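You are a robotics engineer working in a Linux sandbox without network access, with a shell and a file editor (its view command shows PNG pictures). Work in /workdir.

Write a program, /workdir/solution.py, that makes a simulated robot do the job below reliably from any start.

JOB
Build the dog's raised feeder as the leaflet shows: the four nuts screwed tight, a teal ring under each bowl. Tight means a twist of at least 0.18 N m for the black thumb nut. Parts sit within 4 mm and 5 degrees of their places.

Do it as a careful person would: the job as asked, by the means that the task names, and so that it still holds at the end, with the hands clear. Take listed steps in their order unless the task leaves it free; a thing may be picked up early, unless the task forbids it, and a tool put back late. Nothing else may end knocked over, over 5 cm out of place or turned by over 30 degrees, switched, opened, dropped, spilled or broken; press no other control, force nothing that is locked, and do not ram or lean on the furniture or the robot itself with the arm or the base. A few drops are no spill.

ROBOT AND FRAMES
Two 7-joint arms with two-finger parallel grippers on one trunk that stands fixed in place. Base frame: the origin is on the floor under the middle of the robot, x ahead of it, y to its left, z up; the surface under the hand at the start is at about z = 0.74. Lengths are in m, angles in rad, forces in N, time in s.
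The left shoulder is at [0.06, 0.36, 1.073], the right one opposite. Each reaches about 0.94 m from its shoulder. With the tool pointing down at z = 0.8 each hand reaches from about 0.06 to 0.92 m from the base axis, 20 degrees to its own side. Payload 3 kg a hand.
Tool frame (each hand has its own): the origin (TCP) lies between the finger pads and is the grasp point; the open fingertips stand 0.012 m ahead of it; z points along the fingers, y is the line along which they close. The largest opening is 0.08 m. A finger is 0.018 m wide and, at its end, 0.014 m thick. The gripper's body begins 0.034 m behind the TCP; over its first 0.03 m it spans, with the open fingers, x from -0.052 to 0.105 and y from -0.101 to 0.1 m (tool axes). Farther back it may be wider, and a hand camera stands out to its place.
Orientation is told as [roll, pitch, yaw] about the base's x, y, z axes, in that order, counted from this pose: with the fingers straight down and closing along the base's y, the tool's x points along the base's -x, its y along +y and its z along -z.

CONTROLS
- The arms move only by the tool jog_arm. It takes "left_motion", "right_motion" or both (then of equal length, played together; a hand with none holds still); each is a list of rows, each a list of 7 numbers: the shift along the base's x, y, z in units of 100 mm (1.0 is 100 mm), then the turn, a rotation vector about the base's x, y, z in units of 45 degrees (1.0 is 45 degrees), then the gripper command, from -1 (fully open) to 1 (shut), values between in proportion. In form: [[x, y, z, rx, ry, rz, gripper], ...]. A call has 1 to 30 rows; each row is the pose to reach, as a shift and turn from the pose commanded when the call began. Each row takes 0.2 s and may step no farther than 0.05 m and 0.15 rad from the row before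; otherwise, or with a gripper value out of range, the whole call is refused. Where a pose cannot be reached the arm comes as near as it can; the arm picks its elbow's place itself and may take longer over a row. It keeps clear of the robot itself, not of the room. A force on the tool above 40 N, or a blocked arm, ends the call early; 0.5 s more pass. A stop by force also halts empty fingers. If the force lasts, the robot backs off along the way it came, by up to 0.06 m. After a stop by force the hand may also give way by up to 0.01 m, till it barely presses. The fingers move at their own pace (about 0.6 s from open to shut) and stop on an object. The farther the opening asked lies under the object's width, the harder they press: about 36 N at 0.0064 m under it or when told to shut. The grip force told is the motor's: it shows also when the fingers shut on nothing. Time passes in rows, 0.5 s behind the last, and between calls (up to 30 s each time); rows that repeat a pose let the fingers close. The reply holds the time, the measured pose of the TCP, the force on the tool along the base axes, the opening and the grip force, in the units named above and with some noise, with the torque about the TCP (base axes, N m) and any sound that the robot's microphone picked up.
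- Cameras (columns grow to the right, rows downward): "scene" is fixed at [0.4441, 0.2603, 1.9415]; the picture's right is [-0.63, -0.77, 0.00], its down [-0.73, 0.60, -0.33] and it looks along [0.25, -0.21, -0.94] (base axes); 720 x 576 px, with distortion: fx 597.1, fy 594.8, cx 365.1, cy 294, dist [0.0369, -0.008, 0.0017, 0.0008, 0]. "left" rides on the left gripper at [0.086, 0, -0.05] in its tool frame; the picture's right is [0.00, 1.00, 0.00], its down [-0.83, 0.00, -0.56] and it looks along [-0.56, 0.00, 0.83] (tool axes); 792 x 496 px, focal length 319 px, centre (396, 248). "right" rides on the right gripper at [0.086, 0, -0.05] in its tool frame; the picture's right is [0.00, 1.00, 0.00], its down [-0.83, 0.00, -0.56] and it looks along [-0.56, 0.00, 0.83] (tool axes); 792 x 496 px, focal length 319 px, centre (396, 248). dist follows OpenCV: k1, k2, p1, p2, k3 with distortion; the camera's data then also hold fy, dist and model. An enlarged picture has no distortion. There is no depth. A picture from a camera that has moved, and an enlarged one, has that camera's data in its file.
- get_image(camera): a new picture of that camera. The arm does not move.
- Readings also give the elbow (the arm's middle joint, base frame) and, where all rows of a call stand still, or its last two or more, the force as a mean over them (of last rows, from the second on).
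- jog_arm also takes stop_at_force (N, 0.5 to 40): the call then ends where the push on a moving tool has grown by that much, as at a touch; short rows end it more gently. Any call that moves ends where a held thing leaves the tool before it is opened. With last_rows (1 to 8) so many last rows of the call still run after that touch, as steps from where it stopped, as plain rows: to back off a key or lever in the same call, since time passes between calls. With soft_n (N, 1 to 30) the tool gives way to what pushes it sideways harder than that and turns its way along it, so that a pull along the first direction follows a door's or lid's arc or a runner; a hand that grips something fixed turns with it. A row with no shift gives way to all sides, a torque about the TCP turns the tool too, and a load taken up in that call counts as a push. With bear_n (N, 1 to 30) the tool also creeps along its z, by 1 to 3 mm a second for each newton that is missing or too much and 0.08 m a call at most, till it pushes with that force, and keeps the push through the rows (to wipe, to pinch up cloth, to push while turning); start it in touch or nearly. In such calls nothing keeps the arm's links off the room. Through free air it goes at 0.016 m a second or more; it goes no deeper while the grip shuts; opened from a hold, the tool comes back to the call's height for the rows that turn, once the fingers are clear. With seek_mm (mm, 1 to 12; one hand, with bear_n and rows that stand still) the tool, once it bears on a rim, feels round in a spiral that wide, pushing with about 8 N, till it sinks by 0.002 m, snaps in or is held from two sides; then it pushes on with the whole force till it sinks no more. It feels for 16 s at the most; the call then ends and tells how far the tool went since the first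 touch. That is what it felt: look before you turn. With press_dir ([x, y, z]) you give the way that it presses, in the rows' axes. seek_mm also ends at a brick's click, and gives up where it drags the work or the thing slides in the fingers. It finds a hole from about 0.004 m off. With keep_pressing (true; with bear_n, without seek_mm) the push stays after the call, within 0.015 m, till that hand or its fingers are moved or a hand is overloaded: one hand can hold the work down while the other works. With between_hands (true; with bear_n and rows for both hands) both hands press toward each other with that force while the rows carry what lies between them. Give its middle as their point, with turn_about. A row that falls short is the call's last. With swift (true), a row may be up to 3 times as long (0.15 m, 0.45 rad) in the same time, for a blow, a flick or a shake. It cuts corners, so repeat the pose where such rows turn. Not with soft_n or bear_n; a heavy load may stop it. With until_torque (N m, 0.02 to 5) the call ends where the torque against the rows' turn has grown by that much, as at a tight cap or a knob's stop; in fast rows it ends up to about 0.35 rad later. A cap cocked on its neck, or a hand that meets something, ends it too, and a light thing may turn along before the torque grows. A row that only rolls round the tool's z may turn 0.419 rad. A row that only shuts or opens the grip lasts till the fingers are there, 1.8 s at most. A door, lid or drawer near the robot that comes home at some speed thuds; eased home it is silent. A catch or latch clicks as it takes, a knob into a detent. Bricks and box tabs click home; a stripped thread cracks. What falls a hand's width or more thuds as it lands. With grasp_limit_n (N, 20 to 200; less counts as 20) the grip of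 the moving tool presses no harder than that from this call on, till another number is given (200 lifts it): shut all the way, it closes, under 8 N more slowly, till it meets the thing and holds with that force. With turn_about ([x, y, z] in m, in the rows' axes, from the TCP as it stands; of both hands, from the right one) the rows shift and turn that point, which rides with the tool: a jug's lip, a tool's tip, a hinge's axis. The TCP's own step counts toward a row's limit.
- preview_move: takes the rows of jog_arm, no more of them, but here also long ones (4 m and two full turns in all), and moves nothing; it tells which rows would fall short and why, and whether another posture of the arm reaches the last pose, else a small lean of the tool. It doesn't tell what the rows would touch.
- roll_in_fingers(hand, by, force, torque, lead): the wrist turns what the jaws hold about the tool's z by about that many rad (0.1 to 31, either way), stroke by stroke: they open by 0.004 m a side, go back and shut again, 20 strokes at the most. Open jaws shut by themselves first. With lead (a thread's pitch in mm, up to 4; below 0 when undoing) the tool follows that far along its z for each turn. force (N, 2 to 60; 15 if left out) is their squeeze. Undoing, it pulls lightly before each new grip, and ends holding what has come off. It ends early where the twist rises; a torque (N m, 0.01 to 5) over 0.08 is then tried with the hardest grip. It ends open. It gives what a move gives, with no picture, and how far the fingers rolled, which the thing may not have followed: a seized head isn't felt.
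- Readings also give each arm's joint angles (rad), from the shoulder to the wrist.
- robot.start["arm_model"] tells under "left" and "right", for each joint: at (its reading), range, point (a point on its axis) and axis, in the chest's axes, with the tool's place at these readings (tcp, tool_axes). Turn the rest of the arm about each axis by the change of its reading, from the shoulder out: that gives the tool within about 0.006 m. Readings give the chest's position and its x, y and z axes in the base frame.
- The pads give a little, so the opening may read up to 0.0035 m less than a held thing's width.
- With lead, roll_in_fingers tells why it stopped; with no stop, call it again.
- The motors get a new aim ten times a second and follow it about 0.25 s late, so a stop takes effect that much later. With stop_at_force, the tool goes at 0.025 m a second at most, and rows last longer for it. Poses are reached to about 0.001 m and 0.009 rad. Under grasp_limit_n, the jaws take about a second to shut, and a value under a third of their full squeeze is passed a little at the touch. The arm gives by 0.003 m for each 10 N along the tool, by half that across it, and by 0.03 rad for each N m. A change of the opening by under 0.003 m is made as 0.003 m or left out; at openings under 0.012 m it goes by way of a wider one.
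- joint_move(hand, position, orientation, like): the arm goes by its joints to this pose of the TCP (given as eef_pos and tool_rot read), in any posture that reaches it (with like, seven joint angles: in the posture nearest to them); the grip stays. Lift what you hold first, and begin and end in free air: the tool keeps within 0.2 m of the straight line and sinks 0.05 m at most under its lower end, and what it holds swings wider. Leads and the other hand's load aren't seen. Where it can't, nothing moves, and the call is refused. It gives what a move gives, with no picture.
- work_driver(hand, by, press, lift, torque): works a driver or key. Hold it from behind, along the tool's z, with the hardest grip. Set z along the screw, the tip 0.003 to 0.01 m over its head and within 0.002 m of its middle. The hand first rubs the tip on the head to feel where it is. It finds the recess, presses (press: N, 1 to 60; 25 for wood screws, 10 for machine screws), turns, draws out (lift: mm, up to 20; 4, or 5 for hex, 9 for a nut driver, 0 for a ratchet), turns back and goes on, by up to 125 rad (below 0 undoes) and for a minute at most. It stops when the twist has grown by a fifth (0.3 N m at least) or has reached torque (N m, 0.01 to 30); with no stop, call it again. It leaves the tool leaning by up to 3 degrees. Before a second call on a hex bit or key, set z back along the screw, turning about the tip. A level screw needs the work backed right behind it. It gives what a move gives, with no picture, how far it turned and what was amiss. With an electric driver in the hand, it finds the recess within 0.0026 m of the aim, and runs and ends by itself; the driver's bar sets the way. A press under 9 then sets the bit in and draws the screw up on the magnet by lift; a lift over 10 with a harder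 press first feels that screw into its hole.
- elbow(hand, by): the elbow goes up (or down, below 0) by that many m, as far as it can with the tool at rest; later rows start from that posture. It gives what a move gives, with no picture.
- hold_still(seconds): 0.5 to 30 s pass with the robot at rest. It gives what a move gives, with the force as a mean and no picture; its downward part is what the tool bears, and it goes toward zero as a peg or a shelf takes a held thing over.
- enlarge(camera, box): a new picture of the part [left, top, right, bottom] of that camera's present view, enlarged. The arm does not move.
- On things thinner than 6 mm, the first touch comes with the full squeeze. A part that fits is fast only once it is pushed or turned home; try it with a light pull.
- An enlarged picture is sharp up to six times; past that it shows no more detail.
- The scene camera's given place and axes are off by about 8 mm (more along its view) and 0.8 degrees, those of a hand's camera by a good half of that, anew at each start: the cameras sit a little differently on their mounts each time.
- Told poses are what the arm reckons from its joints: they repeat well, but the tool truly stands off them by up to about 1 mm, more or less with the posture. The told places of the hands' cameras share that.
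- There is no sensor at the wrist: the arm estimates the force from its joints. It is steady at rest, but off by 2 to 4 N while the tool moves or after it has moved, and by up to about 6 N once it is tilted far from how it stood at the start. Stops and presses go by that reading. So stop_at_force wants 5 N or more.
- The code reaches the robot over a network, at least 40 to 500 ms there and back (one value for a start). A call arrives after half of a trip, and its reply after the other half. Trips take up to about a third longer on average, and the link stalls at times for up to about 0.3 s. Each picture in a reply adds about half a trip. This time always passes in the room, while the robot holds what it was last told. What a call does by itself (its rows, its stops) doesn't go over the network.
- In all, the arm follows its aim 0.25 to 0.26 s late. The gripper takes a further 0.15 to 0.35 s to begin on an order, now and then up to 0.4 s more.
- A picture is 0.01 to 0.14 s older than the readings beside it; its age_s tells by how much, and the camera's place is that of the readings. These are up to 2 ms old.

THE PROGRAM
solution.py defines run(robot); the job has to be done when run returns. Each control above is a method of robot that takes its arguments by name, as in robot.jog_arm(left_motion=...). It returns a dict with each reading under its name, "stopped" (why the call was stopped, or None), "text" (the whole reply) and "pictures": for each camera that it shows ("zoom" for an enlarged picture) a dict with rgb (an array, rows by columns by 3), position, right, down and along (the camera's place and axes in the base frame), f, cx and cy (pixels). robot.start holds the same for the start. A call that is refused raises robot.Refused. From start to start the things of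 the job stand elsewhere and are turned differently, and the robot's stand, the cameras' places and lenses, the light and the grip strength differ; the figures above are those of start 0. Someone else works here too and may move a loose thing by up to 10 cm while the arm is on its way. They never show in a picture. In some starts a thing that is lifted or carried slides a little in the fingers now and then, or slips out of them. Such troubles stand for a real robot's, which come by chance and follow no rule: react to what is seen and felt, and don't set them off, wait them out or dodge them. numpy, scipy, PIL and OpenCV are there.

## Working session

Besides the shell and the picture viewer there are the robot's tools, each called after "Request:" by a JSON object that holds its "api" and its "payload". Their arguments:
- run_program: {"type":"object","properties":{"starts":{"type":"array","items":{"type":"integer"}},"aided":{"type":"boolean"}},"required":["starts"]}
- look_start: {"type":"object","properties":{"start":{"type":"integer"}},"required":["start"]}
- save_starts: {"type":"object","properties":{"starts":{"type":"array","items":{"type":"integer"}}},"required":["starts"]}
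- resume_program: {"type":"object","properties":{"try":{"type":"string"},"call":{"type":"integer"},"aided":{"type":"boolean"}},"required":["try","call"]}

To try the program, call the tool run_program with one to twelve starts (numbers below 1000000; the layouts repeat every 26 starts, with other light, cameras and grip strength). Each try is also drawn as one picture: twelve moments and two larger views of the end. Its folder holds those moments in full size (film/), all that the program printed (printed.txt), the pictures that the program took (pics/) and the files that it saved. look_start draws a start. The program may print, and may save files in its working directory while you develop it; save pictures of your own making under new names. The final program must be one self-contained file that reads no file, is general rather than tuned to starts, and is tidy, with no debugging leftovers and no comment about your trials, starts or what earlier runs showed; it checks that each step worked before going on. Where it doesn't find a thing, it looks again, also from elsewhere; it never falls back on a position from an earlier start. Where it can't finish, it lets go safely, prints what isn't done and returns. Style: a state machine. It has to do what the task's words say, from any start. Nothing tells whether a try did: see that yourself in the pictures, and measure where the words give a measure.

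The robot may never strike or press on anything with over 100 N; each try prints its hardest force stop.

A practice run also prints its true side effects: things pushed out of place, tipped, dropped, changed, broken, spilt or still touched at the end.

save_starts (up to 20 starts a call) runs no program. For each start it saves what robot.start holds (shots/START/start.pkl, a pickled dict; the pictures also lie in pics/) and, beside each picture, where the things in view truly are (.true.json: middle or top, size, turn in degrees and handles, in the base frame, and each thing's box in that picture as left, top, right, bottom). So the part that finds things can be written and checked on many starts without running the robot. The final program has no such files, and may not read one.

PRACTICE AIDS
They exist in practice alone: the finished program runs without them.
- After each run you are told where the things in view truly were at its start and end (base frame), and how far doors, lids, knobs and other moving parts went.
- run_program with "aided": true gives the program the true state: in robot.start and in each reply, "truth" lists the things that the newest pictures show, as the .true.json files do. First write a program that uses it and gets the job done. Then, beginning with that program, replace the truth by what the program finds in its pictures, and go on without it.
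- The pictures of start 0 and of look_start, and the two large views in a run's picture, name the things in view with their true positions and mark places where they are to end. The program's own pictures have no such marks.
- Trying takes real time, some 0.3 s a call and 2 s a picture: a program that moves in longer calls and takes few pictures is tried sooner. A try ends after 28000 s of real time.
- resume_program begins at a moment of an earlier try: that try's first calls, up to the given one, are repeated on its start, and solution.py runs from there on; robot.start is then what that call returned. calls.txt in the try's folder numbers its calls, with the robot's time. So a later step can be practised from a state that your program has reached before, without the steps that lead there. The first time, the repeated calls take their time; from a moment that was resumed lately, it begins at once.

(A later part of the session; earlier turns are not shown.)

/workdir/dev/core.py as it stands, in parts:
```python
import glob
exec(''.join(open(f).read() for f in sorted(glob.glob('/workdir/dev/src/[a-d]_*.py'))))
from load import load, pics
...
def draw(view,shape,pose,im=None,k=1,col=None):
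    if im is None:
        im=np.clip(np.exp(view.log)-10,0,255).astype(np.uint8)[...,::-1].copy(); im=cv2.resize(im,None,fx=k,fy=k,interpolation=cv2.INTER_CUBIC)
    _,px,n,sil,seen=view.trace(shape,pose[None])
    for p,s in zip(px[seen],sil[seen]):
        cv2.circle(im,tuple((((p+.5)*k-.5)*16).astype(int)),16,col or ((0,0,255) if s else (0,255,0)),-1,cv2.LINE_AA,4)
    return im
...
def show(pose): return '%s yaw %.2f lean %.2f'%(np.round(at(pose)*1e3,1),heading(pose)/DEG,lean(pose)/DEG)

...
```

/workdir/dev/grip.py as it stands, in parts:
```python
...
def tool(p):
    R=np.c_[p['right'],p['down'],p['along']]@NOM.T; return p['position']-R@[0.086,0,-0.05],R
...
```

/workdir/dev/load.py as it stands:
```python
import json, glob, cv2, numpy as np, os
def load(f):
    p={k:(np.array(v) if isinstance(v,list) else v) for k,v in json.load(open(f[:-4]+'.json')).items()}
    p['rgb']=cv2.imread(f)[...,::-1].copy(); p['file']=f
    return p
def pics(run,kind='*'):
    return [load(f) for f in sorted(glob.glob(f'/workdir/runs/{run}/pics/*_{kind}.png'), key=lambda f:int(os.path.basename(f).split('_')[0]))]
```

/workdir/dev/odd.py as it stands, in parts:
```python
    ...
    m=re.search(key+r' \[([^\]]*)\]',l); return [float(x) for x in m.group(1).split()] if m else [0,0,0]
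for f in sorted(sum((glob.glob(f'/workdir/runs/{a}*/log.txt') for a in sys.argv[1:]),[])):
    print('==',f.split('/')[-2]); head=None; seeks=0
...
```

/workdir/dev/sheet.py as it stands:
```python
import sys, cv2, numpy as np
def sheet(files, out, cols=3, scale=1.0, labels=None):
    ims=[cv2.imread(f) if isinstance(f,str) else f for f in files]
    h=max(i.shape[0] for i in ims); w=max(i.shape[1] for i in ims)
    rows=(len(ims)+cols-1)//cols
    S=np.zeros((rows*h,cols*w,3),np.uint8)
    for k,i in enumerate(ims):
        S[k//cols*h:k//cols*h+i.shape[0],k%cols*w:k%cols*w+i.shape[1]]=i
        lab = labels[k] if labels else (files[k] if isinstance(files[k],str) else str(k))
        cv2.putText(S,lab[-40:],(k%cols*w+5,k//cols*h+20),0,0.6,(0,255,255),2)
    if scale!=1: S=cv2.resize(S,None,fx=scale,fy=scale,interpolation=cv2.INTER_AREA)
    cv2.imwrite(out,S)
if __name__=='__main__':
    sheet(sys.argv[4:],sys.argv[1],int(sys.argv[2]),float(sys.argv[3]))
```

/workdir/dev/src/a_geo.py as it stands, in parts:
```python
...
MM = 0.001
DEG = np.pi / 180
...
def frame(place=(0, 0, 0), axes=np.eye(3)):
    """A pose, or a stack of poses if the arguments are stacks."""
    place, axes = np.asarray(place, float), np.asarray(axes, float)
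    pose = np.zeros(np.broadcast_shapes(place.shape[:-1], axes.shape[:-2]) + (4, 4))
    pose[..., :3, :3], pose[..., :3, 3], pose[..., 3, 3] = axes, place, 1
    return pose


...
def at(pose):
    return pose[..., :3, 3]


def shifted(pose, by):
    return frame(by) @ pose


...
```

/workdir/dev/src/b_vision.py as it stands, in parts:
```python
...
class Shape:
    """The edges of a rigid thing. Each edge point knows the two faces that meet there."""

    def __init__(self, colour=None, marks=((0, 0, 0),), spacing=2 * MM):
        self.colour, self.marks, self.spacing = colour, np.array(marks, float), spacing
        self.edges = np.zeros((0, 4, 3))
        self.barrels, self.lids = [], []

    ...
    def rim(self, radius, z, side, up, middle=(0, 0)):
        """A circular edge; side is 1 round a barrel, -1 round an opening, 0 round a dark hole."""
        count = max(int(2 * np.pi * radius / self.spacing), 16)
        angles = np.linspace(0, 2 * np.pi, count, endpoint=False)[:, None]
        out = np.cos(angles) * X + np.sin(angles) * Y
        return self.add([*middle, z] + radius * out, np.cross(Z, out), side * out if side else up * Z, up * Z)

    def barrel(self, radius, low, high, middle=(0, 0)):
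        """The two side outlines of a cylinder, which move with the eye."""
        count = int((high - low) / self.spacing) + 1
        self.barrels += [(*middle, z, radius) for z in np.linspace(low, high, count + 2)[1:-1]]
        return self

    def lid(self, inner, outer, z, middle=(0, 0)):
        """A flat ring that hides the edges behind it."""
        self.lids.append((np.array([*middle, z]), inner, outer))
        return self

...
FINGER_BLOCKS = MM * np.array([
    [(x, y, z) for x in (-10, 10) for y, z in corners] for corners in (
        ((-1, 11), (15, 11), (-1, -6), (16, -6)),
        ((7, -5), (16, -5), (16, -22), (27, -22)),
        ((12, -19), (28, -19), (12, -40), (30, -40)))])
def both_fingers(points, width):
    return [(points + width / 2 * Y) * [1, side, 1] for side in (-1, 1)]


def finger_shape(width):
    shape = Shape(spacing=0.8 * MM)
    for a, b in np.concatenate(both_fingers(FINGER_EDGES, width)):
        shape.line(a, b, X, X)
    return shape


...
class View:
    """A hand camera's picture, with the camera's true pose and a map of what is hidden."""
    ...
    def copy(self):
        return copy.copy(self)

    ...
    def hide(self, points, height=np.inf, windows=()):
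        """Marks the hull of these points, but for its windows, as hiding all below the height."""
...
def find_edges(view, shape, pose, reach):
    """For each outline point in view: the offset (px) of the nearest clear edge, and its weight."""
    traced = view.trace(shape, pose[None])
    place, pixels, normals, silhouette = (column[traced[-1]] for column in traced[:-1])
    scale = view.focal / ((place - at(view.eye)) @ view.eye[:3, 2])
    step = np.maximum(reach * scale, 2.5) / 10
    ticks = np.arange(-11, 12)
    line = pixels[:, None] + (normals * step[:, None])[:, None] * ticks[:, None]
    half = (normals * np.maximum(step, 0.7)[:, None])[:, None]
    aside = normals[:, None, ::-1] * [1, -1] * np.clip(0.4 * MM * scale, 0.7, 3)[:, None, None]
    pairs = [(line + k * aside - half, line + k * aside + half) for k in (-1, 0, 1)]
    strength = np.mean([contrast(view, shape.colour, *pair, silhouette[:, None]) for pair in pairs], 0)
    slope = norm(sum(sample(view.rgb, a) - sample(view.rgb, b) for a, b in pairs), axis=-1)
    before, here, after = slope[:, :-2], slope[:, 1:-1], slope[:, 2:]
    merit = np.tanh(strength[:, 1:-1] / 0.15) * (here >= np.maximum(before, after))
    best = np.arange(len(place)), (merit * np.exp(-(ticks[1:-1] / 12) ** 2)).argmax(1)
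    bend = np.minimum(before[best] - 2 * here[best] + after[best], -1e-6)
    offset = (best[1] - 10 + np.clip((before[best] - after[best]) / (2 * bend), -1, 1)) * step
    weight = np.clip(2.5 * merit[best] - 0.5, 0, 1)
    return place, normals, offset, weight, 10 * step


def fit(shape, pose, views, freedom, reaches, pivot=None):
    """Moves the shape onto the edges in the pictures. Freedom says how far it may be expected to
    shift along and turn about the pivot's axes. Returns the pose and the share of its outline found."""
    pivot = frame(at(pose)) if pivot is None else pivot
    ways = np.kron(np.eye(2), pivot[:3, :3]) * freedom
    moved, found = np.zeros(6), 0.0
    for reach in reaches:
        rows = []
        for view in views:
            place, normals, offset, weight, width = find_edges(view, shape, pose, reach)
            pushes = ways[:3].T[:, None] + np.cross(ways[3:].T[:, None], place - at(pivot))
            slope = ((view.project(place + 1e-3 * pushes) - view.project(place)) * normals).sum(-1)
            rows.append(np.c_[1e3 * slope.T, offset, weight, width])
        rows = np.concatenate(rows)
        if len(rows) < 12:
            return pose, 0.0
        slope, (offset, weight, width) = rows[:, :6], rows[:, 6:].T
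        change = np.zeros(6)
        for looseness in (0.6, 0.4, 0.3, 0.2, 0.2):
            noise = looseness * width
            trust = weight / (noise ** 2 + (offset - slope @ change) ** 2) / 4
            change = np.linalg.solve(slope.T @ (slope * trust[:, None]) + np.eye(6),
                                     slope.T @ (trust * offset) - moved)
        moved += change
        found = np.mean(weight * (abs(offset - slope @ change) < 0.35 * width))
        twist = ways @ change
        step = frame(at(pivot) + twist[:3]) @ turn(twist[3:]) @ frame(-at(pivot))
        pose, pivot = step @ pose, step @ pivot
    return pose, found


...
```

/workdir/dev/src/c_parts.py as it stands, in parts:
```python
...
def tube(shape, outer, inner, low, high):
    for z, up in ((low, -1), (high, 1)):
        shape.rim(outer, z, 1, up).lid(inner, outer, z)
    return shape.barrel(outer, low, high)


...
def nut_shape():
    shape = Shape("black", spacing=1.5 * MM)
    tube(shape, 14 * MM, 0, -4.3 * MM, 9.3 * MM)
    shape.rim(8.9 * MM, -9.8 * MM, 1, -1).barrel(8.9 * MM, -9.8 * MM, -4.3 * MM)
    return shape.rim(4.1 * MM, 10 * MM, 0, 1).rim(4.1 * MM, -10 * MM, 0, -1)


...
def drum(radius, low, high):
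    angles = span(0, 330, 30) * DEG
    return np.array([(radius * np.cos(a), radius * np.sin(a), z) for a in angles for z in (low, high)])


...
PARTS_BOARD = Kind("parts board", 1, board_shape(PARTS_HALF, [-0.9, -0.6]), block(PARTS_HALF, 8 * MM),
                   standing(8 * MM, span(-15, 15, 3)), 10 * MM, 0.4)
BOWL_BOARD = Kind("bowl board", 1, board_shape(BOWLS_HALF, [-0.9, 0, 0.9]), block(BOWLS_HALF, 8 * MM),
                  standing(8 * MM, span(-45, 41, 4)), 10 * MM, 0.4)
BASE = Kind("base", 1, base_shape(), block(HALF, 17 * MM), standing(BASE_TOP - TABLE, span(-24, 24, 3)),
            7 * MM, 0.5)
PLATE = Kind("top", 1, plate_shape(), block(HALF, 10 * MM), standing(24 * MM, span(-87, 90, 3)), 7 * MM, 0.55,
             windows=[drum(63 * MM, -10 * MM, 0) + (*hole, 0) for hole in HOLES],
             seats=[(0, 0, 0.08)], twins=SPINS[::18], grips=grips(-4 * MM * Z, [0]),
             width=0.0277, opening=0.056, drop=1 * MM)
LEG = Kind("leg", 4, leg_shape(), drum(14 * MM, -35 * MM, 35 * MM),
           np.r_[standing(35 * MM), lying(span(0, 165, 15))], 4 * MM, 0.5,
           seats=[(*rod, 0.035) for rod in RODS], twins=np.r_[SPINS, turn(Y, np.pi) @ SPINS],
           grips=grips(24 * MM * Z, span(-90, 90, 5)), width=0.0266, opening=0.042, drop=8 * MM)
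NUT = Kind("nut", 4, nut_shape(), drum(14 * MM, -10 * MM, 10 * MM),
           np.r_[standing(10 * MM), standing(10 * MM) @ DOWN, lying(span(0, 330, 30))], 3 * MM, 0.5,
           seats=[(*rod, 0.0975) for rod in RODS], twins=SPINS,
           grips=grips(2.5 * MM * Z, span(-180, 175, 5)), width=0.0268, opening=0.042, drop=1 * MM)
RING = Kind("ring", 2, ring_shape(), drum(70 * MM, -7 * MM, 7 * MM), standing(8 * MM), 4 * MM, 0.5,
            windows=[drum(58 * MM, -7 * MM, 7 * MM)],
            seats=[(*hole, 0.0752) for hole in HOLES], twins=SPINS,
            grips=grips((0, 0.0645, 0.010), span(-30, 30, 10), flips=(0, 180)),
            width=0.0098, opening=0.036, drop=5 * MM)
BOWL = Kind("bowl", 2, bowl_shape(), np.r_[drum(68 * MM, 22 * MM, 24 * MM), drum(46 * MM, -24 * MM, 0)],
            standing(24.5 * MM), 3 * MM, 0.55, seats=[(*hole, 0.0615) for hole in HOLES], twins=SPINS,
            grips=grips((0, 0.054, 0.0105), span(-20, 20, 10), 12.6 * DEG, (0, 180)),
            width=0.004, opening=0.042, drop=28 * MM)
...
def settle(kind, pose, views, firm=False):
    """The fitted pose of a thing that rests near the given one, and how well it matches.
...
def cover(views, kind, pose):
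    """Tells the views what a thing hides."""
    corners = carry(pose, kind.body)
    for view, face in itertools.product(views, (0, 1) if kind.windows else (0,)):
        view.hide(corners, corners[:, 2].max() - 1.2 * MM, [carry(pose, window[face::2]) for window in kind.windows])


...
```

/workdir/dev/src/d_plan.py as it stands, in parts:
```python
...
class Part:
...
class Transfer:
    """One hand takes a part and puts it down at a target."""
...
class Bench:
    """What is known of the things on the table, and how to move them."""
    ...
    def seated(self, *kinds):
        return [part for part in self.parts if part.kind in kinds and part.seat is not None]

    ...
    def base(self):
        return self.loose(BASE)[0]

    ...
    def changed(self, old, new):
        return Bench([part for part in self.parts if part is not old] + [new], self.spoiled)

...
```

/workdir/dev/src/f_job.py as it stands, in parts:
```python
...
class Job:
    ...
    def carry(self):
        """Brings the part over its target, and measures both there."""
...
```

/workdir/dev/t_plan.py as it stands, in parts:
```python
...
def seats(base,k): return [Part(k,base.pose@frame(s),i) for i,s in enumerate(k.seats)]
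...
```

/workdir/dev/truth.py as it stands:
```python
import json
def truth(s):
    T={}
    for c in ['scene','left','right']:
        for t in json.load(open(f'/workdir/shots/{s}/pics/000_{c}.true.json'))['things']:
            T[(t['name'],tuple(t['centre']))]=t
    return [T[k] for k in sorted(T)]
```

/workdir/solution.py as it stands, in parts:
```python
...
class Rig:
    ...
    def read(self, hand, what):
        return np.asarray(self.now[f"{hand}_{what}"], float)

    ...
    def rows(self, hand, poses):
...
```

```bash
cd /workdir/dev; ls ../runs/014_start0/pics | head -12; ls ../runs/014_start0/pics | wc -l; cat > ctx.py <<'E'
from core import *
import os
KN={k.name:k for k in (BASE,PLATE,LEG,NUT,RING,BOWL,PARTS_BOARD,BOWL_BOARD)}
class Ctx:
    def __init__(s,run):
        s.run=run; s.rec=pickle.load(open(f'/workdir/runs/{run}/rec.pkl','rb'))
        s.files=sorted((f for f in glob.glob(f'/workdir/runs/{run}/pics/*.png') if not os.path.basename(f).startswith('000')),key=lambda f:int(os.path.basename(f).split('_')[0]))
    def find(s,state,kind=None): return [i for i,r in enumerate(s.rec) if r['state']==state and (kind is None or r['plan'] and r['plan']['part'][0]==kind)]
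    def call(s,c): return max(i for i,r in enumerate(s.rec) if r['calls']<=c)
    def get(s,i):
        r=s.rec[i]; a=sum(r['n'].values()); b=sum(s.rec[i+1]['n'].values()) if i+1<len(s.rec) else len(s.files)
        mk=lambda t:Part(KN[t[0]],t[1],t[2],t[3]); B=Bench([mk(t) for t in r['parts']]); P=None
        if r['plan']:
            q=r['plan']; part=min(B.parts,key=lambda p:norm(p.pose-q['part'][1])+9*(p.kind.name!=q['part'][0]))
            P=Transfer(0,q['hand'],part,q['pick'],q['hold'],q['put'],mk(q['target']))
        V=[]; h=None
        for f in s.files[a:b]:
            c=f[:-4].split('_')[-1]; h=c if c!='zoom' else h
            w={'survey':0.08,'carry':r['width'][h],'draw_near':0.042,'tighten':0.042}.get(r['state'],P and P.part.kind.opening)
            v=View(load(f),*r['lenses'][h]); V.append(v); v.hand=h
            for blk in np.concatenate(both_fingers(FINGER_BLOCKS,w)): v.hide(carry(v.tool,blk))
        return B,P,V
def cover_all(B,V,*but):
    for p in B.parts:
        if p not in but: cover(V,p.kind,p.pose)
E
cat > /tmp/a.py <<'E'
import sys; sys.path.insert(0,'/workdir/dev')
from ctx import *
ims=[]
C=Ctx('014_start0')
B,P,V=C.get(C.find('carry','nut')[-1]); ims.append(draw(V[1],NUT.shape,V[0].tool@P.hold))
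B,P,V=C.get(C.find('release','nut')[-1]); ims.append(draw(V[1],NUT.shape,P.target.pose))
B,P,V=C.get(C.find('carry','leg')[0]); ims.append(draw(V[1],LEG.shape,V[0].tool@P.hold))
B,P,V=C.get(C.find('fetch','leg')[0]); ims.append(draw(V[1],LEG.shape,P.part.pose))
C=Ctx('014_start29')
B,P,V=C.get(C.find('fetch','leg')[3]); ims.append(draw(V[1],LEG.shape,P.part.pose))
B,P,V=C.get(C.find('release','ring')[0]); ims.append(draw(V[0],RING.shape,P.target.pose))
sheet(ims,'/workdir/dev/s1.png',2,0.95)
E
python /tmp/a.py
```

```text
000_left.json
000_left.png
000_right.json
000_right.png
000_scene.json
000_scene.png
001_left.json
001_left.png
002_zoom.json
002_zoom.png
003_zoom.json
003_zoom.png
240
```

View /workdir/dev/s1.png

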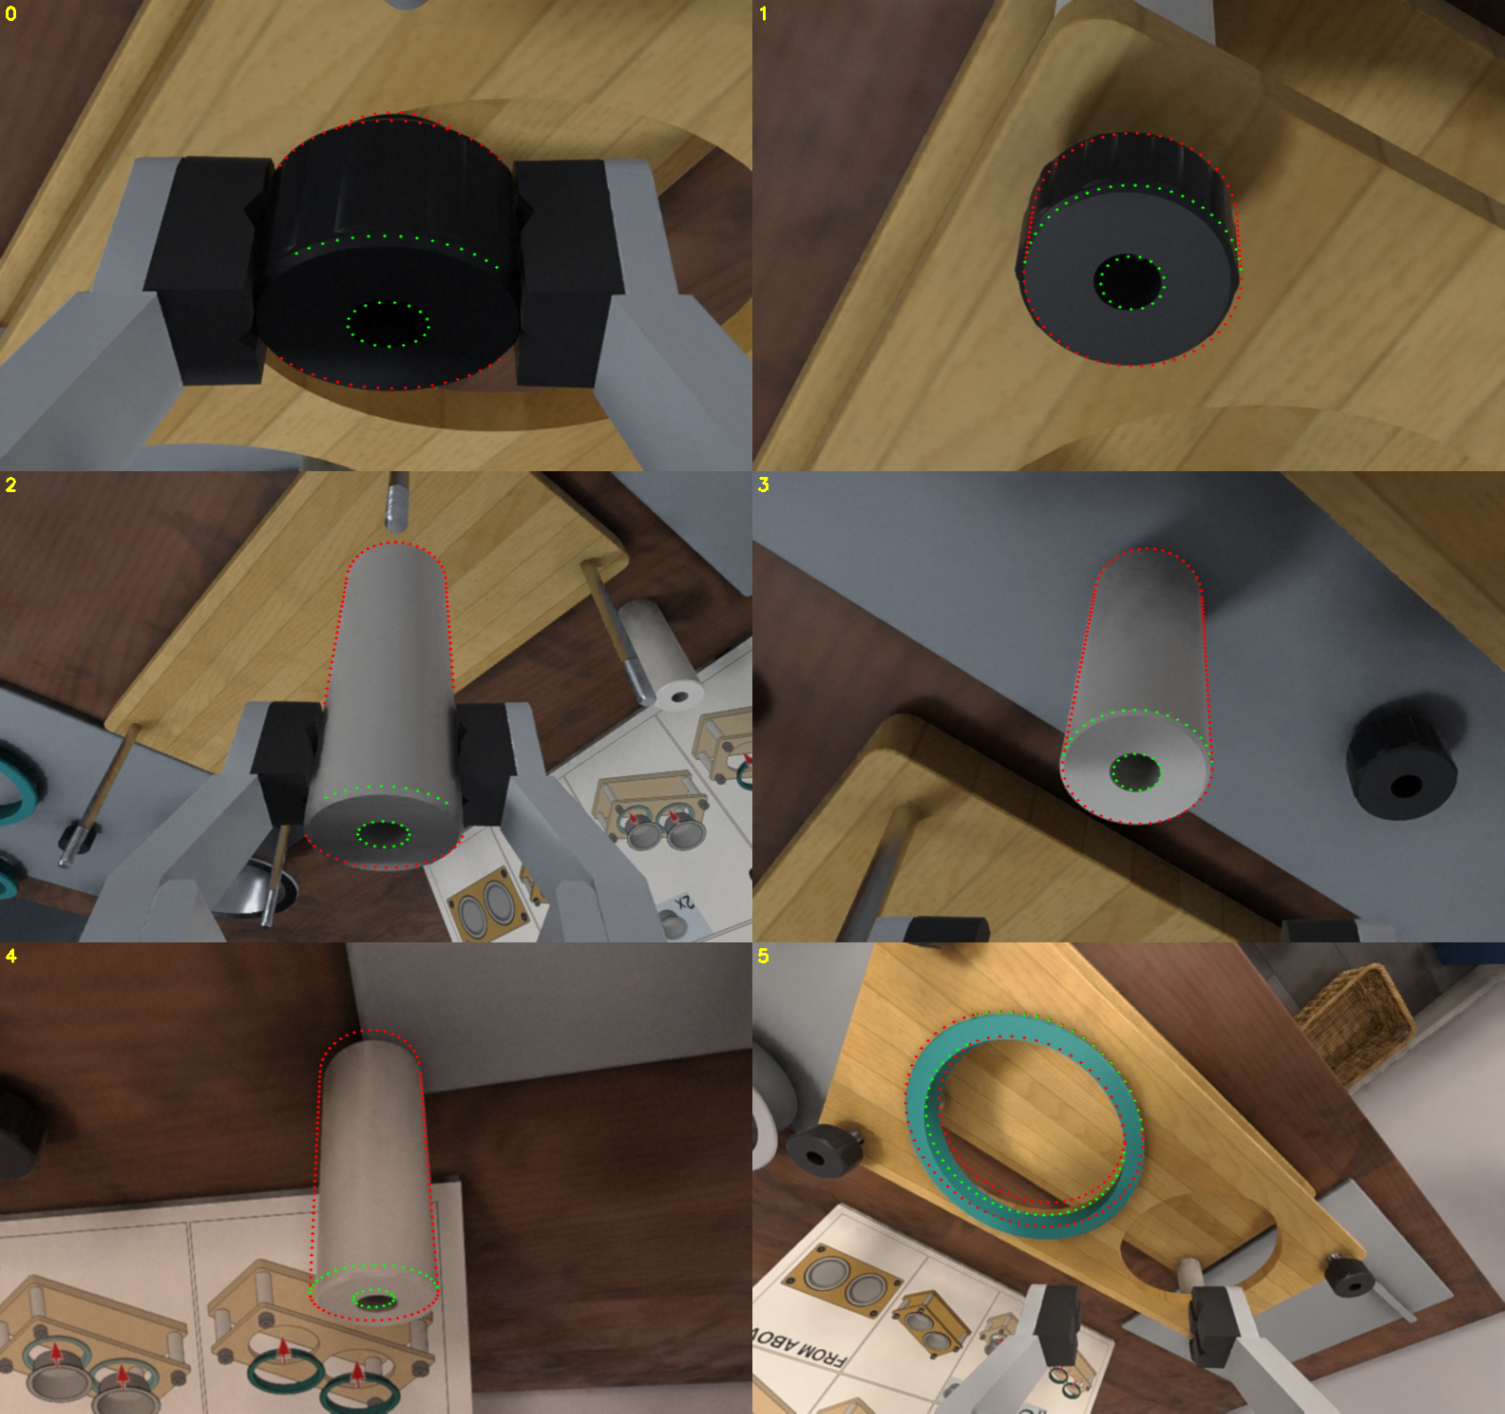

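```bash
cd /workdir/dev; export OMP_NUM_THREADS=1 OPENBLAS_NUM_THREADS=1; python - <<'E'
p='src/c_parts.py'; s=open(p).read()
s=s.replace('''    tube(shape, 14 * MM, 0, -4.3 * MM, 9.3 * MM)
''','''    shape.rim(13.3 * MM, 9.8 * MM, 1, 1).lid(0, 13.3 * MM, 9.8 * MM).barrel(14.1 * MM, -4.3 * MM, 9 * MM)
    shape.rim(14 * MM, -4.3 * MM, 1, -1).lid(0, 14 * MM, -4.3 * MM)
''')
open(p,'w').write(s)
p='src/b_vision.py'; s=open(p).read()
s=s.replace("return place, normals, offset, weight, 10 * step","return place, normals, offset, weight, 10 * step, scale")
s=s.replace("place, normals, offset, weight, width = find_edges","place, normals, offset, weight, width, scale = find_edges")
s=s.replace("rows.append(np.c_[1e3 * slope.T, offset, weight, width])","worth = weight / max(4, len(place) / 12)\n            rows.append(np.c_[1e3 * slope.T, offset, weight, worth, width, shape.doubt * scale])")
s=s.replace("slope, (offset, weight, width) = rows","slope, (offset, weight, worth, width, doubt) = rows")
s=s.replace('''            noise = looseness * width
            trust = weight / (noise ** 2 + (offset - slope @ change) ** 2) / 4
''','''            trust = worth / ((looseness * width) ** 2 + doubt ** 2 + (offset - slope @ change) ** 2)
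''')
s=s.replace("< 0.35 * width))","< 0.35 * width + doubt))")
s=s.replace('''spacing=2 * MM):
        self.colour, self.marks, self.spacing = colour, np.array(marks, float), spacing
''','''spacing=2 * MM, doubt=0.25 * MM):
        self.colour, self.marks, self.spacing, self.doubt = colour, np.array(marks, float), spacing, doubt
''').replace("shape = Shape(spacing=0.8 * MM)\n    for a, b","shape = Shape(spacing=0.8 * MM, doubt=0)\n    for a, b")
open(p,'w').write(s)
E
cat > t_close.py <<'E'
from ctx import *
import sys
from multiprocessing import Pool
def one(run):
    C=Ctx(run); R=[]; rng=np.random.default_rng(0)
    for i in C.find('fetch'):
        B,P,V=C.get(i); k=P.part.kind
        if not V: continue
        cover_all(B,V,P.part); pose,sc=settle(k,P.part.pose,V,True)
        f=[settle(k,shifted(pose,d),V,True) for d in drum(0.03,0,0)[::6]]
        R.append(('part '+k.name,sc,max([s for p,s in f if norm(at(p)-at(pose))>0.008]+[0])))
    for i in C.find('carry')+C.find('release'):
        B,P,V=C.get(i); k=P.part.kind
        if not V or P.target.seat is None: continue
        if C.rec[i]['state']=='carry': cover(V,k,V[0].tool@P.hold)
        else: B=B.changed(P.part,P.target)
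        slab=(B.seated(PLATE) or [B.base])[0]; cover_all(B,V,slab,P.part)
        fr=[5*MM,5*MM,.5*MM,.1*DEG,.1*DEG,1.5*DEG]; o=[]
        for d in ([0,0,0],[0.03,0.03,0],[-0.03,-0.03,0]):
            pose,found=fit(slab.kind.shape,shifted(slab.pose,d),V[:1],fr,MM*np.array([7,5,3,2])); o.append(found)
        R.append(('frame '+slab.kind.name,o[0],max(o[1:])))
    return R
cv2.setNumThreads(1)
runs=sorted(r.split('/')[-1] for a in sys.argv[1:] for r in glob.glob(f'/workdir/runs/{a}*'))
R=sum(Pool(2).map(one,runs),[])
for n in sorted({r[0] for r in R}):
    a=np.array([r[1:] for r in R if r[0]==n]); print(n,len(a),'true low',np.sort(a[:,0])[:5].round(2),'false high',np.sort(a[:,1])[::-1][:5].round(2))
E
time python t_close.py 014; cat > /tmp/b.py <<'E'
import sys; sys.path.insert(0,'/workdir/dev')
from ctx import *
for run in ('014_start0','014_start29','014_start46'):
    C=Ctx(run); B,P,V=C.get(C.find('survey')[1]); top=B.seated(PLATE)[0]
    for n in (8,20):
        W=[v.copy() for v in V[:n]]; a=settle(PLATE,top.pose,W); 
        for p in B.seated(NUT,RING,BOWL): cover(W,p.kind,p.pose)
        b=settle(PLATE,top.pose,W); print(run,n,round(a[1],2),round(b[1],2),show(b[0]),round(settle(PLATE,shifted(top.pose,[.03,.03,0]),W)[1],2))
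    B0,_,V=C.get(C.find('survey')[0]); print('  absent',round(settle(PLATE,C.get(2)[0].base.pose@frame(PLATE.seats[0]),V)[1],2))
E
python /tmp/b.py
```

```text
frame base 40 true low [0. 0. 0. 0. 0.] false high [0.44 0.38 0.28 0.27 0.27]
frame top 44 true low [0.59 0.63 0.63 0.67 0.67] false high [0.3  0.29 0.24 0.23 0.23]
part bowl 4 true low [0.9  0.92 0.93 0.94] false high [0.36 0.32 0.28 0.28]
part leg 16 true low [0.42 0.49 0.51 0.53 0.53] false high [0.27 0.2  0.19 0.19 0.18]
part nut 21 true low [0.67 0.81 0.83 0.85 0.86] false high [0.24 0.23 0.15 0.15 0.14]
part ring 4 true low [0.94 0.95 0.96 0.96] false high [0. 0. 0. 0.]
part top 4 true low [0.87 0.88 0.89 0.9 ] false high [0.25 0.23 0.22 0.22]
014_start0 8 0.41 0.41 [726.3  84.3 842.6] yaw 0.03 lean 0.10 -0.01
014_start0 20 0.4 0.42 [726.6  84.6 842.2] yaw 0.02 lean 0.11 -0.01
  absent -0.04
014_start29 8 0.32 0.56 [701.4 139.9 842. ] yaw 0.40 lean 0.27 -0.01
014_start29 20 0.27 0.52 [701.7 139.8 841.7] yaw 0.37 lean 0.12 -0.02
  absent -0.04
014_start46 8 0.46 0.46 [706.4 187.5 841.6] yaw -0.72 lean 0.23 -0.02
014_start46 20 0.47 0.48 [706.6 187.5 841.4] yaw -0.63 lean 0.26 -0.01
  absent -0.06
real	0m13.162s
user	0m22.341s
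sys	0m0.583s
```

```bash
cd /workdir/dev; ls; wc -l src/*.py; cat build.sh; cat src/a_geo.py src/b_vision.py
```

```text
ba.py
build.sh
col.py
core.py
ctx.py
e1.py
e2.py
e3.py
e4.py
e5.py
e6.py
e7.py
e8.py
e9.py
fing.pkl
fing.py
fing2.pkl
geo.py
grip.py
lib0.py
load.py
odd.py
s1.png
s2.png
s3.png
sheet.py
src
src_old
t_cal.py
t_close.py
t_col.py
t_dbg.py
t_dims.py
t_far.py
t_find.py
t_fing.py
t_nut.py
t_plan.py
t_rec.py
t_seq.py
t_shape.py
t_wrist.py
truth.py
z_dev.py
   76 src/a_geo.py
  264 src/b_vision.py
  267 src/c_parts.py
  329 src/d_plan.py
   83 src/d_scan.py
  132 src/e_rig.py
  335 src/f_job.py
 1486 total
#!/bin/bash
# build.sh final | dev | skip
cd /workdir
cat dev/src/*.py > solution.py
case $1 in
 dev) sed 's/^SKIP_SCREW = True/SKIP_SCREW = False/' dev/z_dev.py >> solution.py;;
 skip) cat dev/z_dev.py >> solution.py;;
esac
python -m pyflakes solution.py 2>/dev/null; python -c "import ast;ast.parse(open('/workdir/solution.py').read())"; wc -l solution.py
"""Builds the dog's raised feeder: legs, top, nuts, rings and bowls."""
import copy
import functools
import itertools
from dataclasses import dataclass, field, replace
from enum import Enum, auto

import cv2
import numpy as np
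from numpy.linalg import inv, norm
from scipy.spatial.transform import Rotation

MM = 0.001
DEG = np.pi / 180
X, Y, Z = np.eye(3)
HANDS = ("left", "right")


# ---------------------------------------------------------------- poses (4 x 4)

def frame(place=(0, 0, 0), axes=np.eye(3)):
    """A pose, or a stack of poses if the arguments are stacks."""
    place, axes = np.asarray(place, float), np.asarray(axes, float)
    pose = np.zeros(np.broadcast_shapes(place.shape[:-1], axes.shape[:-2]) + (4, 4))
    pose[..., :3, :3], pose[..., :3, 3], pose[..., 3, 3] = axes, place, 1
    return pose


def turn(axis, angle=1.0):
    return frame(axes=Rotation.from_rotvec(np.multiply.outer(angle, axis)).as_matrix())


def carry(pose, points):
    """Points of a pose's own frame, in the frame that the pose is given in."""
    return points @ pose[..., :3, :3].swapaxes(-1, -2) + pose[..., None, :3, 3]


def at(pose):
    return pose[..., :3, 3]


def shifted(pose, by):
    return frame(by) @ pose


def turn_between(a, b):
    return Rotation.from_matrix(b[:3, :3] @ a[:3, :3].T).as_rotvec()


def heading(pose):
    return np.arctan2(pose[..., 1, 0], pose[..., 0, 0])


def lean(pose):
    """Angle between a pose's z and the vertical."""
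    return np.arccos(np.clip(pose[..., 2, 2], -1, 1))


def wrapped(angle):
    return (angle + np.pi) % (2 * np.pi) - np.pi


def flat(poses):
    return np.reshape(poses, (-1, 4, 4))


def unit(vectors):
    return vectors / (norm(vectors, axis=-1, keepdims=True) + 1e-12)


def grid(*axes):
    return np.stack(np.meshgrid(*axes, indexing="ij"), -1).reshape(-1, len(axes))


def span(low, high, step):
    return np.linspace(low, high, int(round((high - low) / step)) + 1)


# ---------------------------------------------------------------- shapes

class Shape:
    """The edges of a rigid thing. Each edge point knows the two faces that meet there."""

    def __init__(self, colour=None, marks=((0, 0, 0),), spacing=2 * MM, doubt=0.25 * MM):
        self.colour, self.marks, self.spacing, self.doubt = colour, np.array(marks, float), spacing, doubt
        self.edges = np.zeros((0, 4, 3))
        self.barrels, self.lids = [], []

    def add(self, points, tangents, face, other_face):
        rows = np.stack(np.broadcast_arrays(points, tangents, face, other_face), 1)
        self.edges = np.concatenate([self.edges, rows])
        return self

    def line(self, a, b, face, other_face):
        count = int(norm(b - a) / self.spacing) + 1
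        steps = (np.arange(count)[:, None] + 0.5) / count
        return self.add(a + (b - a) * steps, unit(b - a), face, other_face)

    def rim(self, radius, z, side, up, middle=(0, 0)):
        """A circular edge; side is 1 round a barrel, -1 round an opening, 0 round a dark hole."""
        count = max(int(2 * np.pi * radius / self.spacing), 16)
        angles = np.linspace(0, 2 * np.pi, count, endpoint=False)[:, None]
        out = np.cos(angles) * X + np.sin(angles) * Y
        return self.add([*middle, z] + radius * out, np.cross(Z, out), side * out if side else up * Z, up * Z)

    def barrel(self, radius, low, high, middle=(0, 0)):
        """The two side outlines of a cylinder, which move with the eye."""
        count = int((high - low) / self.spacing) + 1
        self.barrels += [(*middle, z, radius) for z in np.linspace(low, high, count + 2)[1:-1]]
        return self

    def lid(self, inner, outer, z, middle=(0, 0)):
        """A flat ring that hides the edges behind it."""
        self.lids.append((np.array([*middle, z]), inner, outer))
        return self

    def slab(self, half, low, high, corner=10 * MM):
        for out, along in ((X, Y), (-X, Y), (Y, X), (-Y, X)):
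            middle, reach = out * [*half, 0], along * (along[:2] @ half - corner)
            for z, up in ((low, -Z), (high, Z)):
                self.line(middle - reach + z * Z, middle + reach + z * Z, out, up)
        return self

    def outline(self, eyes, stride=1):
        """For each eye: points, tangents, outward directions (zero on creases), visibility."""
        points, tangents, *faces = self.edges[::stride].transpose(1, 0, 2)
        sight = eyes[:, None] - points
        first, second = ((sight * face).sum(-1) > 0 for face in faces)
        columns = [np.broadcast_to(points, sight.shape), np.broadcast_to(tangents, sight.shape),
                   (first ^ second)[..., None] * (faces[0] + faces[1]), first | second]
        for side in (-1, 1) if self.barrels else ():
            barrels = np.array(self.barrels[::stride])
            level = (eyes[:, None] - barrels[:, :3]) * [1, 1, 0]
            cos = barrels[:, 3:] / np.maximum(norm(level, axis=-1, keepdims=True), barrels[:, 3:])
            out = cos * unit(level) + side * np.sqrt(1 - cos ** 2) * np.cross(Z, unit(level))
            more = barrels[:, :3] + barrels[:, 3:] * out, 0 * out + Z, out, cos[..., 0] < 1
            columns = [np.concatenate(pair, 1) for pair in zip(columns, more)]
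        points, seen = columns[0], columns[3]
        sight = eyes[:, None] - points
        for middle, inner, outer in self.lids:
            share = (middle[2] - points[..., 2]) / (sight[..., 2] + 1e-9)
            radius = norm(points + share[..., None] * sight - middle, axis=-1)
            seen &= ~((share > 1e-4) & (share < 1) & (radius > inner) & (radius < outer))
        return columns


# One finger, from the middle of its pad: the edges that its camera sees, and the room it takes.
FINGER_EDGES = MM * np.array([
    [(8.82, 1.0, 10.03), (8.91, 13.0, 10.21)], [(8.71, 9.48, 9.7), (8.68, 9.46, -5.2)],
    [(8.91, 14.17, 8.4), (8.77, 14.39, -5.4)], [(8.8, 8.01, -5.54), (-8.8, 8.02, -5.59)],
    [(8.57, 8.12, -5.45), (10.01, 18.49, -22.99)], [(9.02, 15.49, -5.17), (9.75, 24.06, -19.43)],
    [(-8.69, 7.73, -5.67), (-10.55, 15.98, -18.76)], [(-8.75, 0.0, -5.04), (-8.91, 8.0, -5.18)]])
FINGER_BLOCKS = MM * np.array([
    [(x, y, z) for x in (-10, 10) for y, z in corners] for corners in (
        ((-1, 11), (15, 11), (-1, -6), (16, -6)),
        ((7, -5), (16, -5), (16, -22), (27, -22)),
        ((12, -19), (28, -19), (12, -40), (30, -40)))])


def both_fingers(points, width):
    return [(points + width / 2 * Y) * [1, side, 1] for side in (-1, 1)]


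def finger_shape(width):
    shape = Shape(spacing=0.8 * MM, doubt=0)
    for a, b in np.concatenate(both_fingers(FINGER_EDGES, width)):
        shape.line(a, b, X, X)
    return shape


# ---------------------------------------------------------------- pictures

MOUNT = frame((0.086, 0, -0.05), np.c_[Y, -X, Z]) @ turn(X, -np.arctan2(0.5632, 0.8263))

# The tests that a material passes: weights of red, blue, brightness, colourfulness and 1.
COLOURS = {"white": [(0, 0, 1, -1.5, 0.3)], "black": [(0, 0, 0, -3, 0.45), (0, 0, -1.2, 0, 0.15)],
           "bamboo": [(-2, -2, 0, 0, -0.24)], "teal": [(-1, 0, 0, 0, -0.3)], "grey": [(0, 0, 0, -2.5, 0.35)]}


class View:
    """A hand camera's picture, with the camera's true pose and a map of what is hidden."""

    def __init__(self, picture, mount=MOUNT, cast=(0, 0)):
        axes = np.c_[picture["right"], picture["down"], picture["along"]]
        self.tool = frame(picture["position"], Rotation.from_matrix(axes).as_matrix()) @ inv(MOUNT)
        self.eye = self.tool @ mount
        self.focal, self.centre = picture["f"], np.array([picture["cx"], picture["cy"]]) - 0.5
        self.rgb = cv2.GaussianBlur(picture["rgb"].astype(np.float32), (0, 0), 0.7) + 10
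        self.log = np.log(self.rgb)
        self.size, self.cast, self.maps = np.array(self.rgb.shape[1::-1]), cast, {}
        self.floor = np.zeros(self.log.shape[:2], np.float32)

    def copy(self):
        return copy.copy(self)

    def project(self, points):
        local = (points - at(self.eye)) @ self.eye[:3, :3]
        return self.focal * local[..., :2] / np.maximum(local[..., 2:], MM) + self.centre

    def hide(self, points, height=np.inf, windows=()):
        """Marks the hull of these points, but for its windows, as hiding all below the height."""
        if ((points - at(self.eye)) @ self.eye[:3, 2]).min() > MM:
            mask = 0 * self.floor
            for loop, value in [(points, min(height, 9))] + [(window, 0) for window in windows]:
                hull = cv2.convexHull(np.clip(self.project(loop), -30000, 30000).astype(np.int32))
                cv2.fillConvexPoly(mask, hull, value)
            self.floor = np.maximum(self.floor, mask)

    def shows(self, points):
        return sample(self.floor, self.project(points), 9) < points[..., 2]

    def tint(self):
        return self.log[..., [0, 2]] - self.log[..., 1:2] - np.float32(self.cast)

    def likeness(self, colour, pixels):
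        if colour not in self.maps:
            tint, light = cv2.GaussianBlur(self.tint(), (0, 0), 0.7), self.log.mean(2)
            cues = np.dstack([tint, light - light.mean(), norm(tint, axis=2), 0 * light + 1])
            self.maps[colour] = cues @ np.float32(COLOURS[colour]).T
        return sample(self.maps[colour], pixels)

    def trace(self, shape, poses, stride=1):
        """The outline at each pose: points, pixels, outward normals, which are silhouette, seen."""
        eyes = carry(inv(poses), at(self.eye)[None])[:, 0]
        points, tangents, outward, seen = shape.outline(eyes, stride)
        place = carry(poses, points)
        pixels = self.project(place)
        along, out = (self.project(carry(poses, points + 0.1 * MM * way)) - pixels
                      for way in (tangents, outward))
        normals = unit(along[..., ::-1] * [1, -1])
        normals *= np.where((normals * out).sum(-1) < 0, -1, 1)[..., None]
        return place, pixels, normals, outward.any(-1), seen & self.shows(place)


def sample(image, pixels, outside=None):
    spots = np.clip(pixels, -9, 9999).reshape(-1, 2).astype(np.float32)
    padded = np.pad(spots, ((0, 1024 - len(spots) % 1024), (0, 0))).reshape(-1, 1024, 2)
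    border = cv2.BORDER_REPLICATE if outside is None else cv2.BORDER_CONSTANT
    values = cv2.remap(image, padded, None, cv2.INTER_LINEAR, borderMode=border, borderValue=outside or 0)
    return values.reshape(-1, *image.shape[2:])[:len(spots)].reshape(pixels.shape[:-1] + image.shape[2:])


def contrast(view, colour, inside, outside, silhouette):
    """The change across an edge; it counts against a silhouette if it goes the wrong way."""
    change = norm(sample(view.log, inside) - sample(view.log, outside), axis=-1)
    if colour is None:
        return change
    inner, outer = view.likeness(colour, inside), view.likeness(colour, outside)
    drop = np.minimum((inner - outer).max(-1), 2 * inner.min(-1) + 0.4)
    return np.where(silhouette, np.clip(drop, -0.1, 2 * change), change)


def match(shape, poses, views, gap, stride=1):
    """How well (up to 1) the pictures show the shape at each pose, give or take the gap.
    A picture counts the more, the larger it shows the thing."""
    total, count, points = np.zeros((3, len(poses)))
    for view in views:
        pixels, size = view.project(at(poses)), norm(shape.edges[:, 0], axis=1).max()
        scale = view.focal / norm(at(poses) - at(view.eye), axis=1)
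        shown = np.flatnonzero((abs(pixels - view.size / 2) < view.size / 2 + 2 * size * scale[:, None]).all(1))
        for some in np.array_split(shown, len(shown) // 1000 + 1):
            place, pixels, normals, silhouette, seen = view.trace(shape, poses[some], stride)
            width = view.focal * gap / norm(place - at(view.eye), axis=-1, keepdims=True)
            step = normals * np.maximum(width, 2)
            change = contrast(view, shape.colour, pixels - step, pixels + step, silhouette)
            weight = seen * np.where(silhouette | ~silhouette.any(1, keepdims=True), 1, 0.3)
            total[some] += scale[some] ** 2 * (weight * np.tanh(change / 0.3)).sum(1)
            count[some] += scale[some] ** 2 * weight.sum(1)
            points[some] += weight.sum(1)
    return total / (count + 1e-9) * np.minimum(points / (0.25 * len(shape.edges) / stride), 1)


def find_edges(view, shape, pose, reach):
    """For each outline point in view: the offset (px) of the nearest clear edge, and its weight."""
    traced = view.trace(shape, pose[None])
    place, pixels, normals, silhouette = (column[traced[-1]] for column in traced[:-1])
    scale = view.focal / ((place - at(view.eye)) @ view.eye[:3, 2])
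    step = np.maximum(reach * scale, 2.5) / 10
    ticks = np.arange(-11, 12)
    line = pixels[:, None] + (normals * step[:, None])[:, None] * ticks[:, None]
    half = (normals * np.maximum(step, 0.7)[:, None])[:, None]
    aside = normals[:, None, ::-1] * [1, -1] * np.clip(0.4 * MM * scale, 0.7, 3)[:, None, None]
    pairs = [(line + k * aside - half, line + k * aside + half) for k in (-1, 0, 1)]
    strength = np.mean([contrast(view, shape.colour, *pair, silhouette[:, None]) for pair in pairs], 0)
    slope = norm(sum(sample(view.rgb, a) - sample(view.rgb, b) for a, b in pairs), axis=-1)
    before, here, after = slope[:, :-2], slope[:, 1:-1], slope[:, 2:]
    merit = np.tanh(strength[:, 1:-1] / 0.15) * (here >= np.maximum(before, after))
    best = np.arange(len(place)), (merit * np.exp(-(ticks[1:-1] / 12) ** 2)).argmax(1)
    bend = np.minimum(before[best] - 2 * here[best] + after[best], -1e-6)
    offset = (best[1] - 10 + np.clip((before[best] - after[best]) / (2 * bend), -1, 1)) * step
    weight = np.clip(2.5 * merit[best] - 0.5, 0, 1)
    return place, normals, offset, weight, 10 * step, scale


def fit(shape, pose, views, freedom, reaches, pivot=None):
    """Moves the shape onto the edges in the pictures. Freedom says how far it may be expected to
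    shift along and turn about the pivot's axes. Returns the pose and the share of its outline found."""
    pivot = frame(at(pose)) if pivot is None else pivot
    ways = np.kron(np.eye(2), pivot[:3, :3]) * freedom
    moved, found = np.zeros(6), 0.0
    for reach in reaches:
        rows = []
        for view in views:
            place, normals, offset, weight, width, scale = find_edges(view, shape, pose, reach)
            pushes = ways[:3].T[:, None] + np.cross(ways[3:].T[:, None], place - at(pivot))
            slope = ((view.project(place + 1e-3 * pushes) - view.project(place)) * normals).sum(-1)
            worth = weight / max(4, len(place) / 12)
            rows.append(np.c_[1e3 * slope.T, offset, weight, worth, width, shape.doubt * scale])
        rows = np.concatenate(rows)
        if len(rows) < 12:
            return pose, 0.0
        slope, (offset, weight, worth, width, doubt) = rows[:, :6], rows[:, 6:].T
        change = np.zeros(6)
        for looseness in (0.6, 0.4, 0.3, 0.2, 0.2):
            trust = worth / ((looseness * width) ** 2 + doubt ** 2 + (offset - slope @ change) ** 2)
            change = np.linalg.solve(slope.T @ (slope * trust[:, None]) + np.eye(6),
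                                     slope.T @ (trust * offset) - moved)
        moved += change
        found = np.mean(weight * (abs(offset - slope @ change) < 0.35 * width + doubt))
        twist = ways @ change
        step = frame(at(pivot) + twist[:3]) @ turn(twist[3:]) @ frame(-at(pivot))
        pose, pivot = step @ pose, step @ pivot
    return pose, found


def find_mount(views, width, mount=None):
    """Where a hand's camera truly sits, from how it sees its own fingers."""
    shape, tool = finger_shape(width), views[0].tool
    for view in views:
        view.eye = tool @ MOUNT
    if mount is None:
        shifts = grid(span(-11, 11, 1), span(-11, 11, 1), span(-18, 18, 1.5)) * MM
        poses = tool @ frame(shifts @ MOUNT[:3, :3].T)
        pose = poses[match(shape, poses, views, 0.7 * MM, 4).argmax()]
    else:
        pose = tool @ MOUNT @ inv(mount)
    eye = tool @ MOUNT
    pose, found = fit(shape, pose, views, [8 * MM] * 3 + [0.5 * DEG] * 3,
                      MM * np.array([1.5, 1, 0.6, 0.4, 0.25, 0.25]))
    return inv(pose) @ eye, found
```

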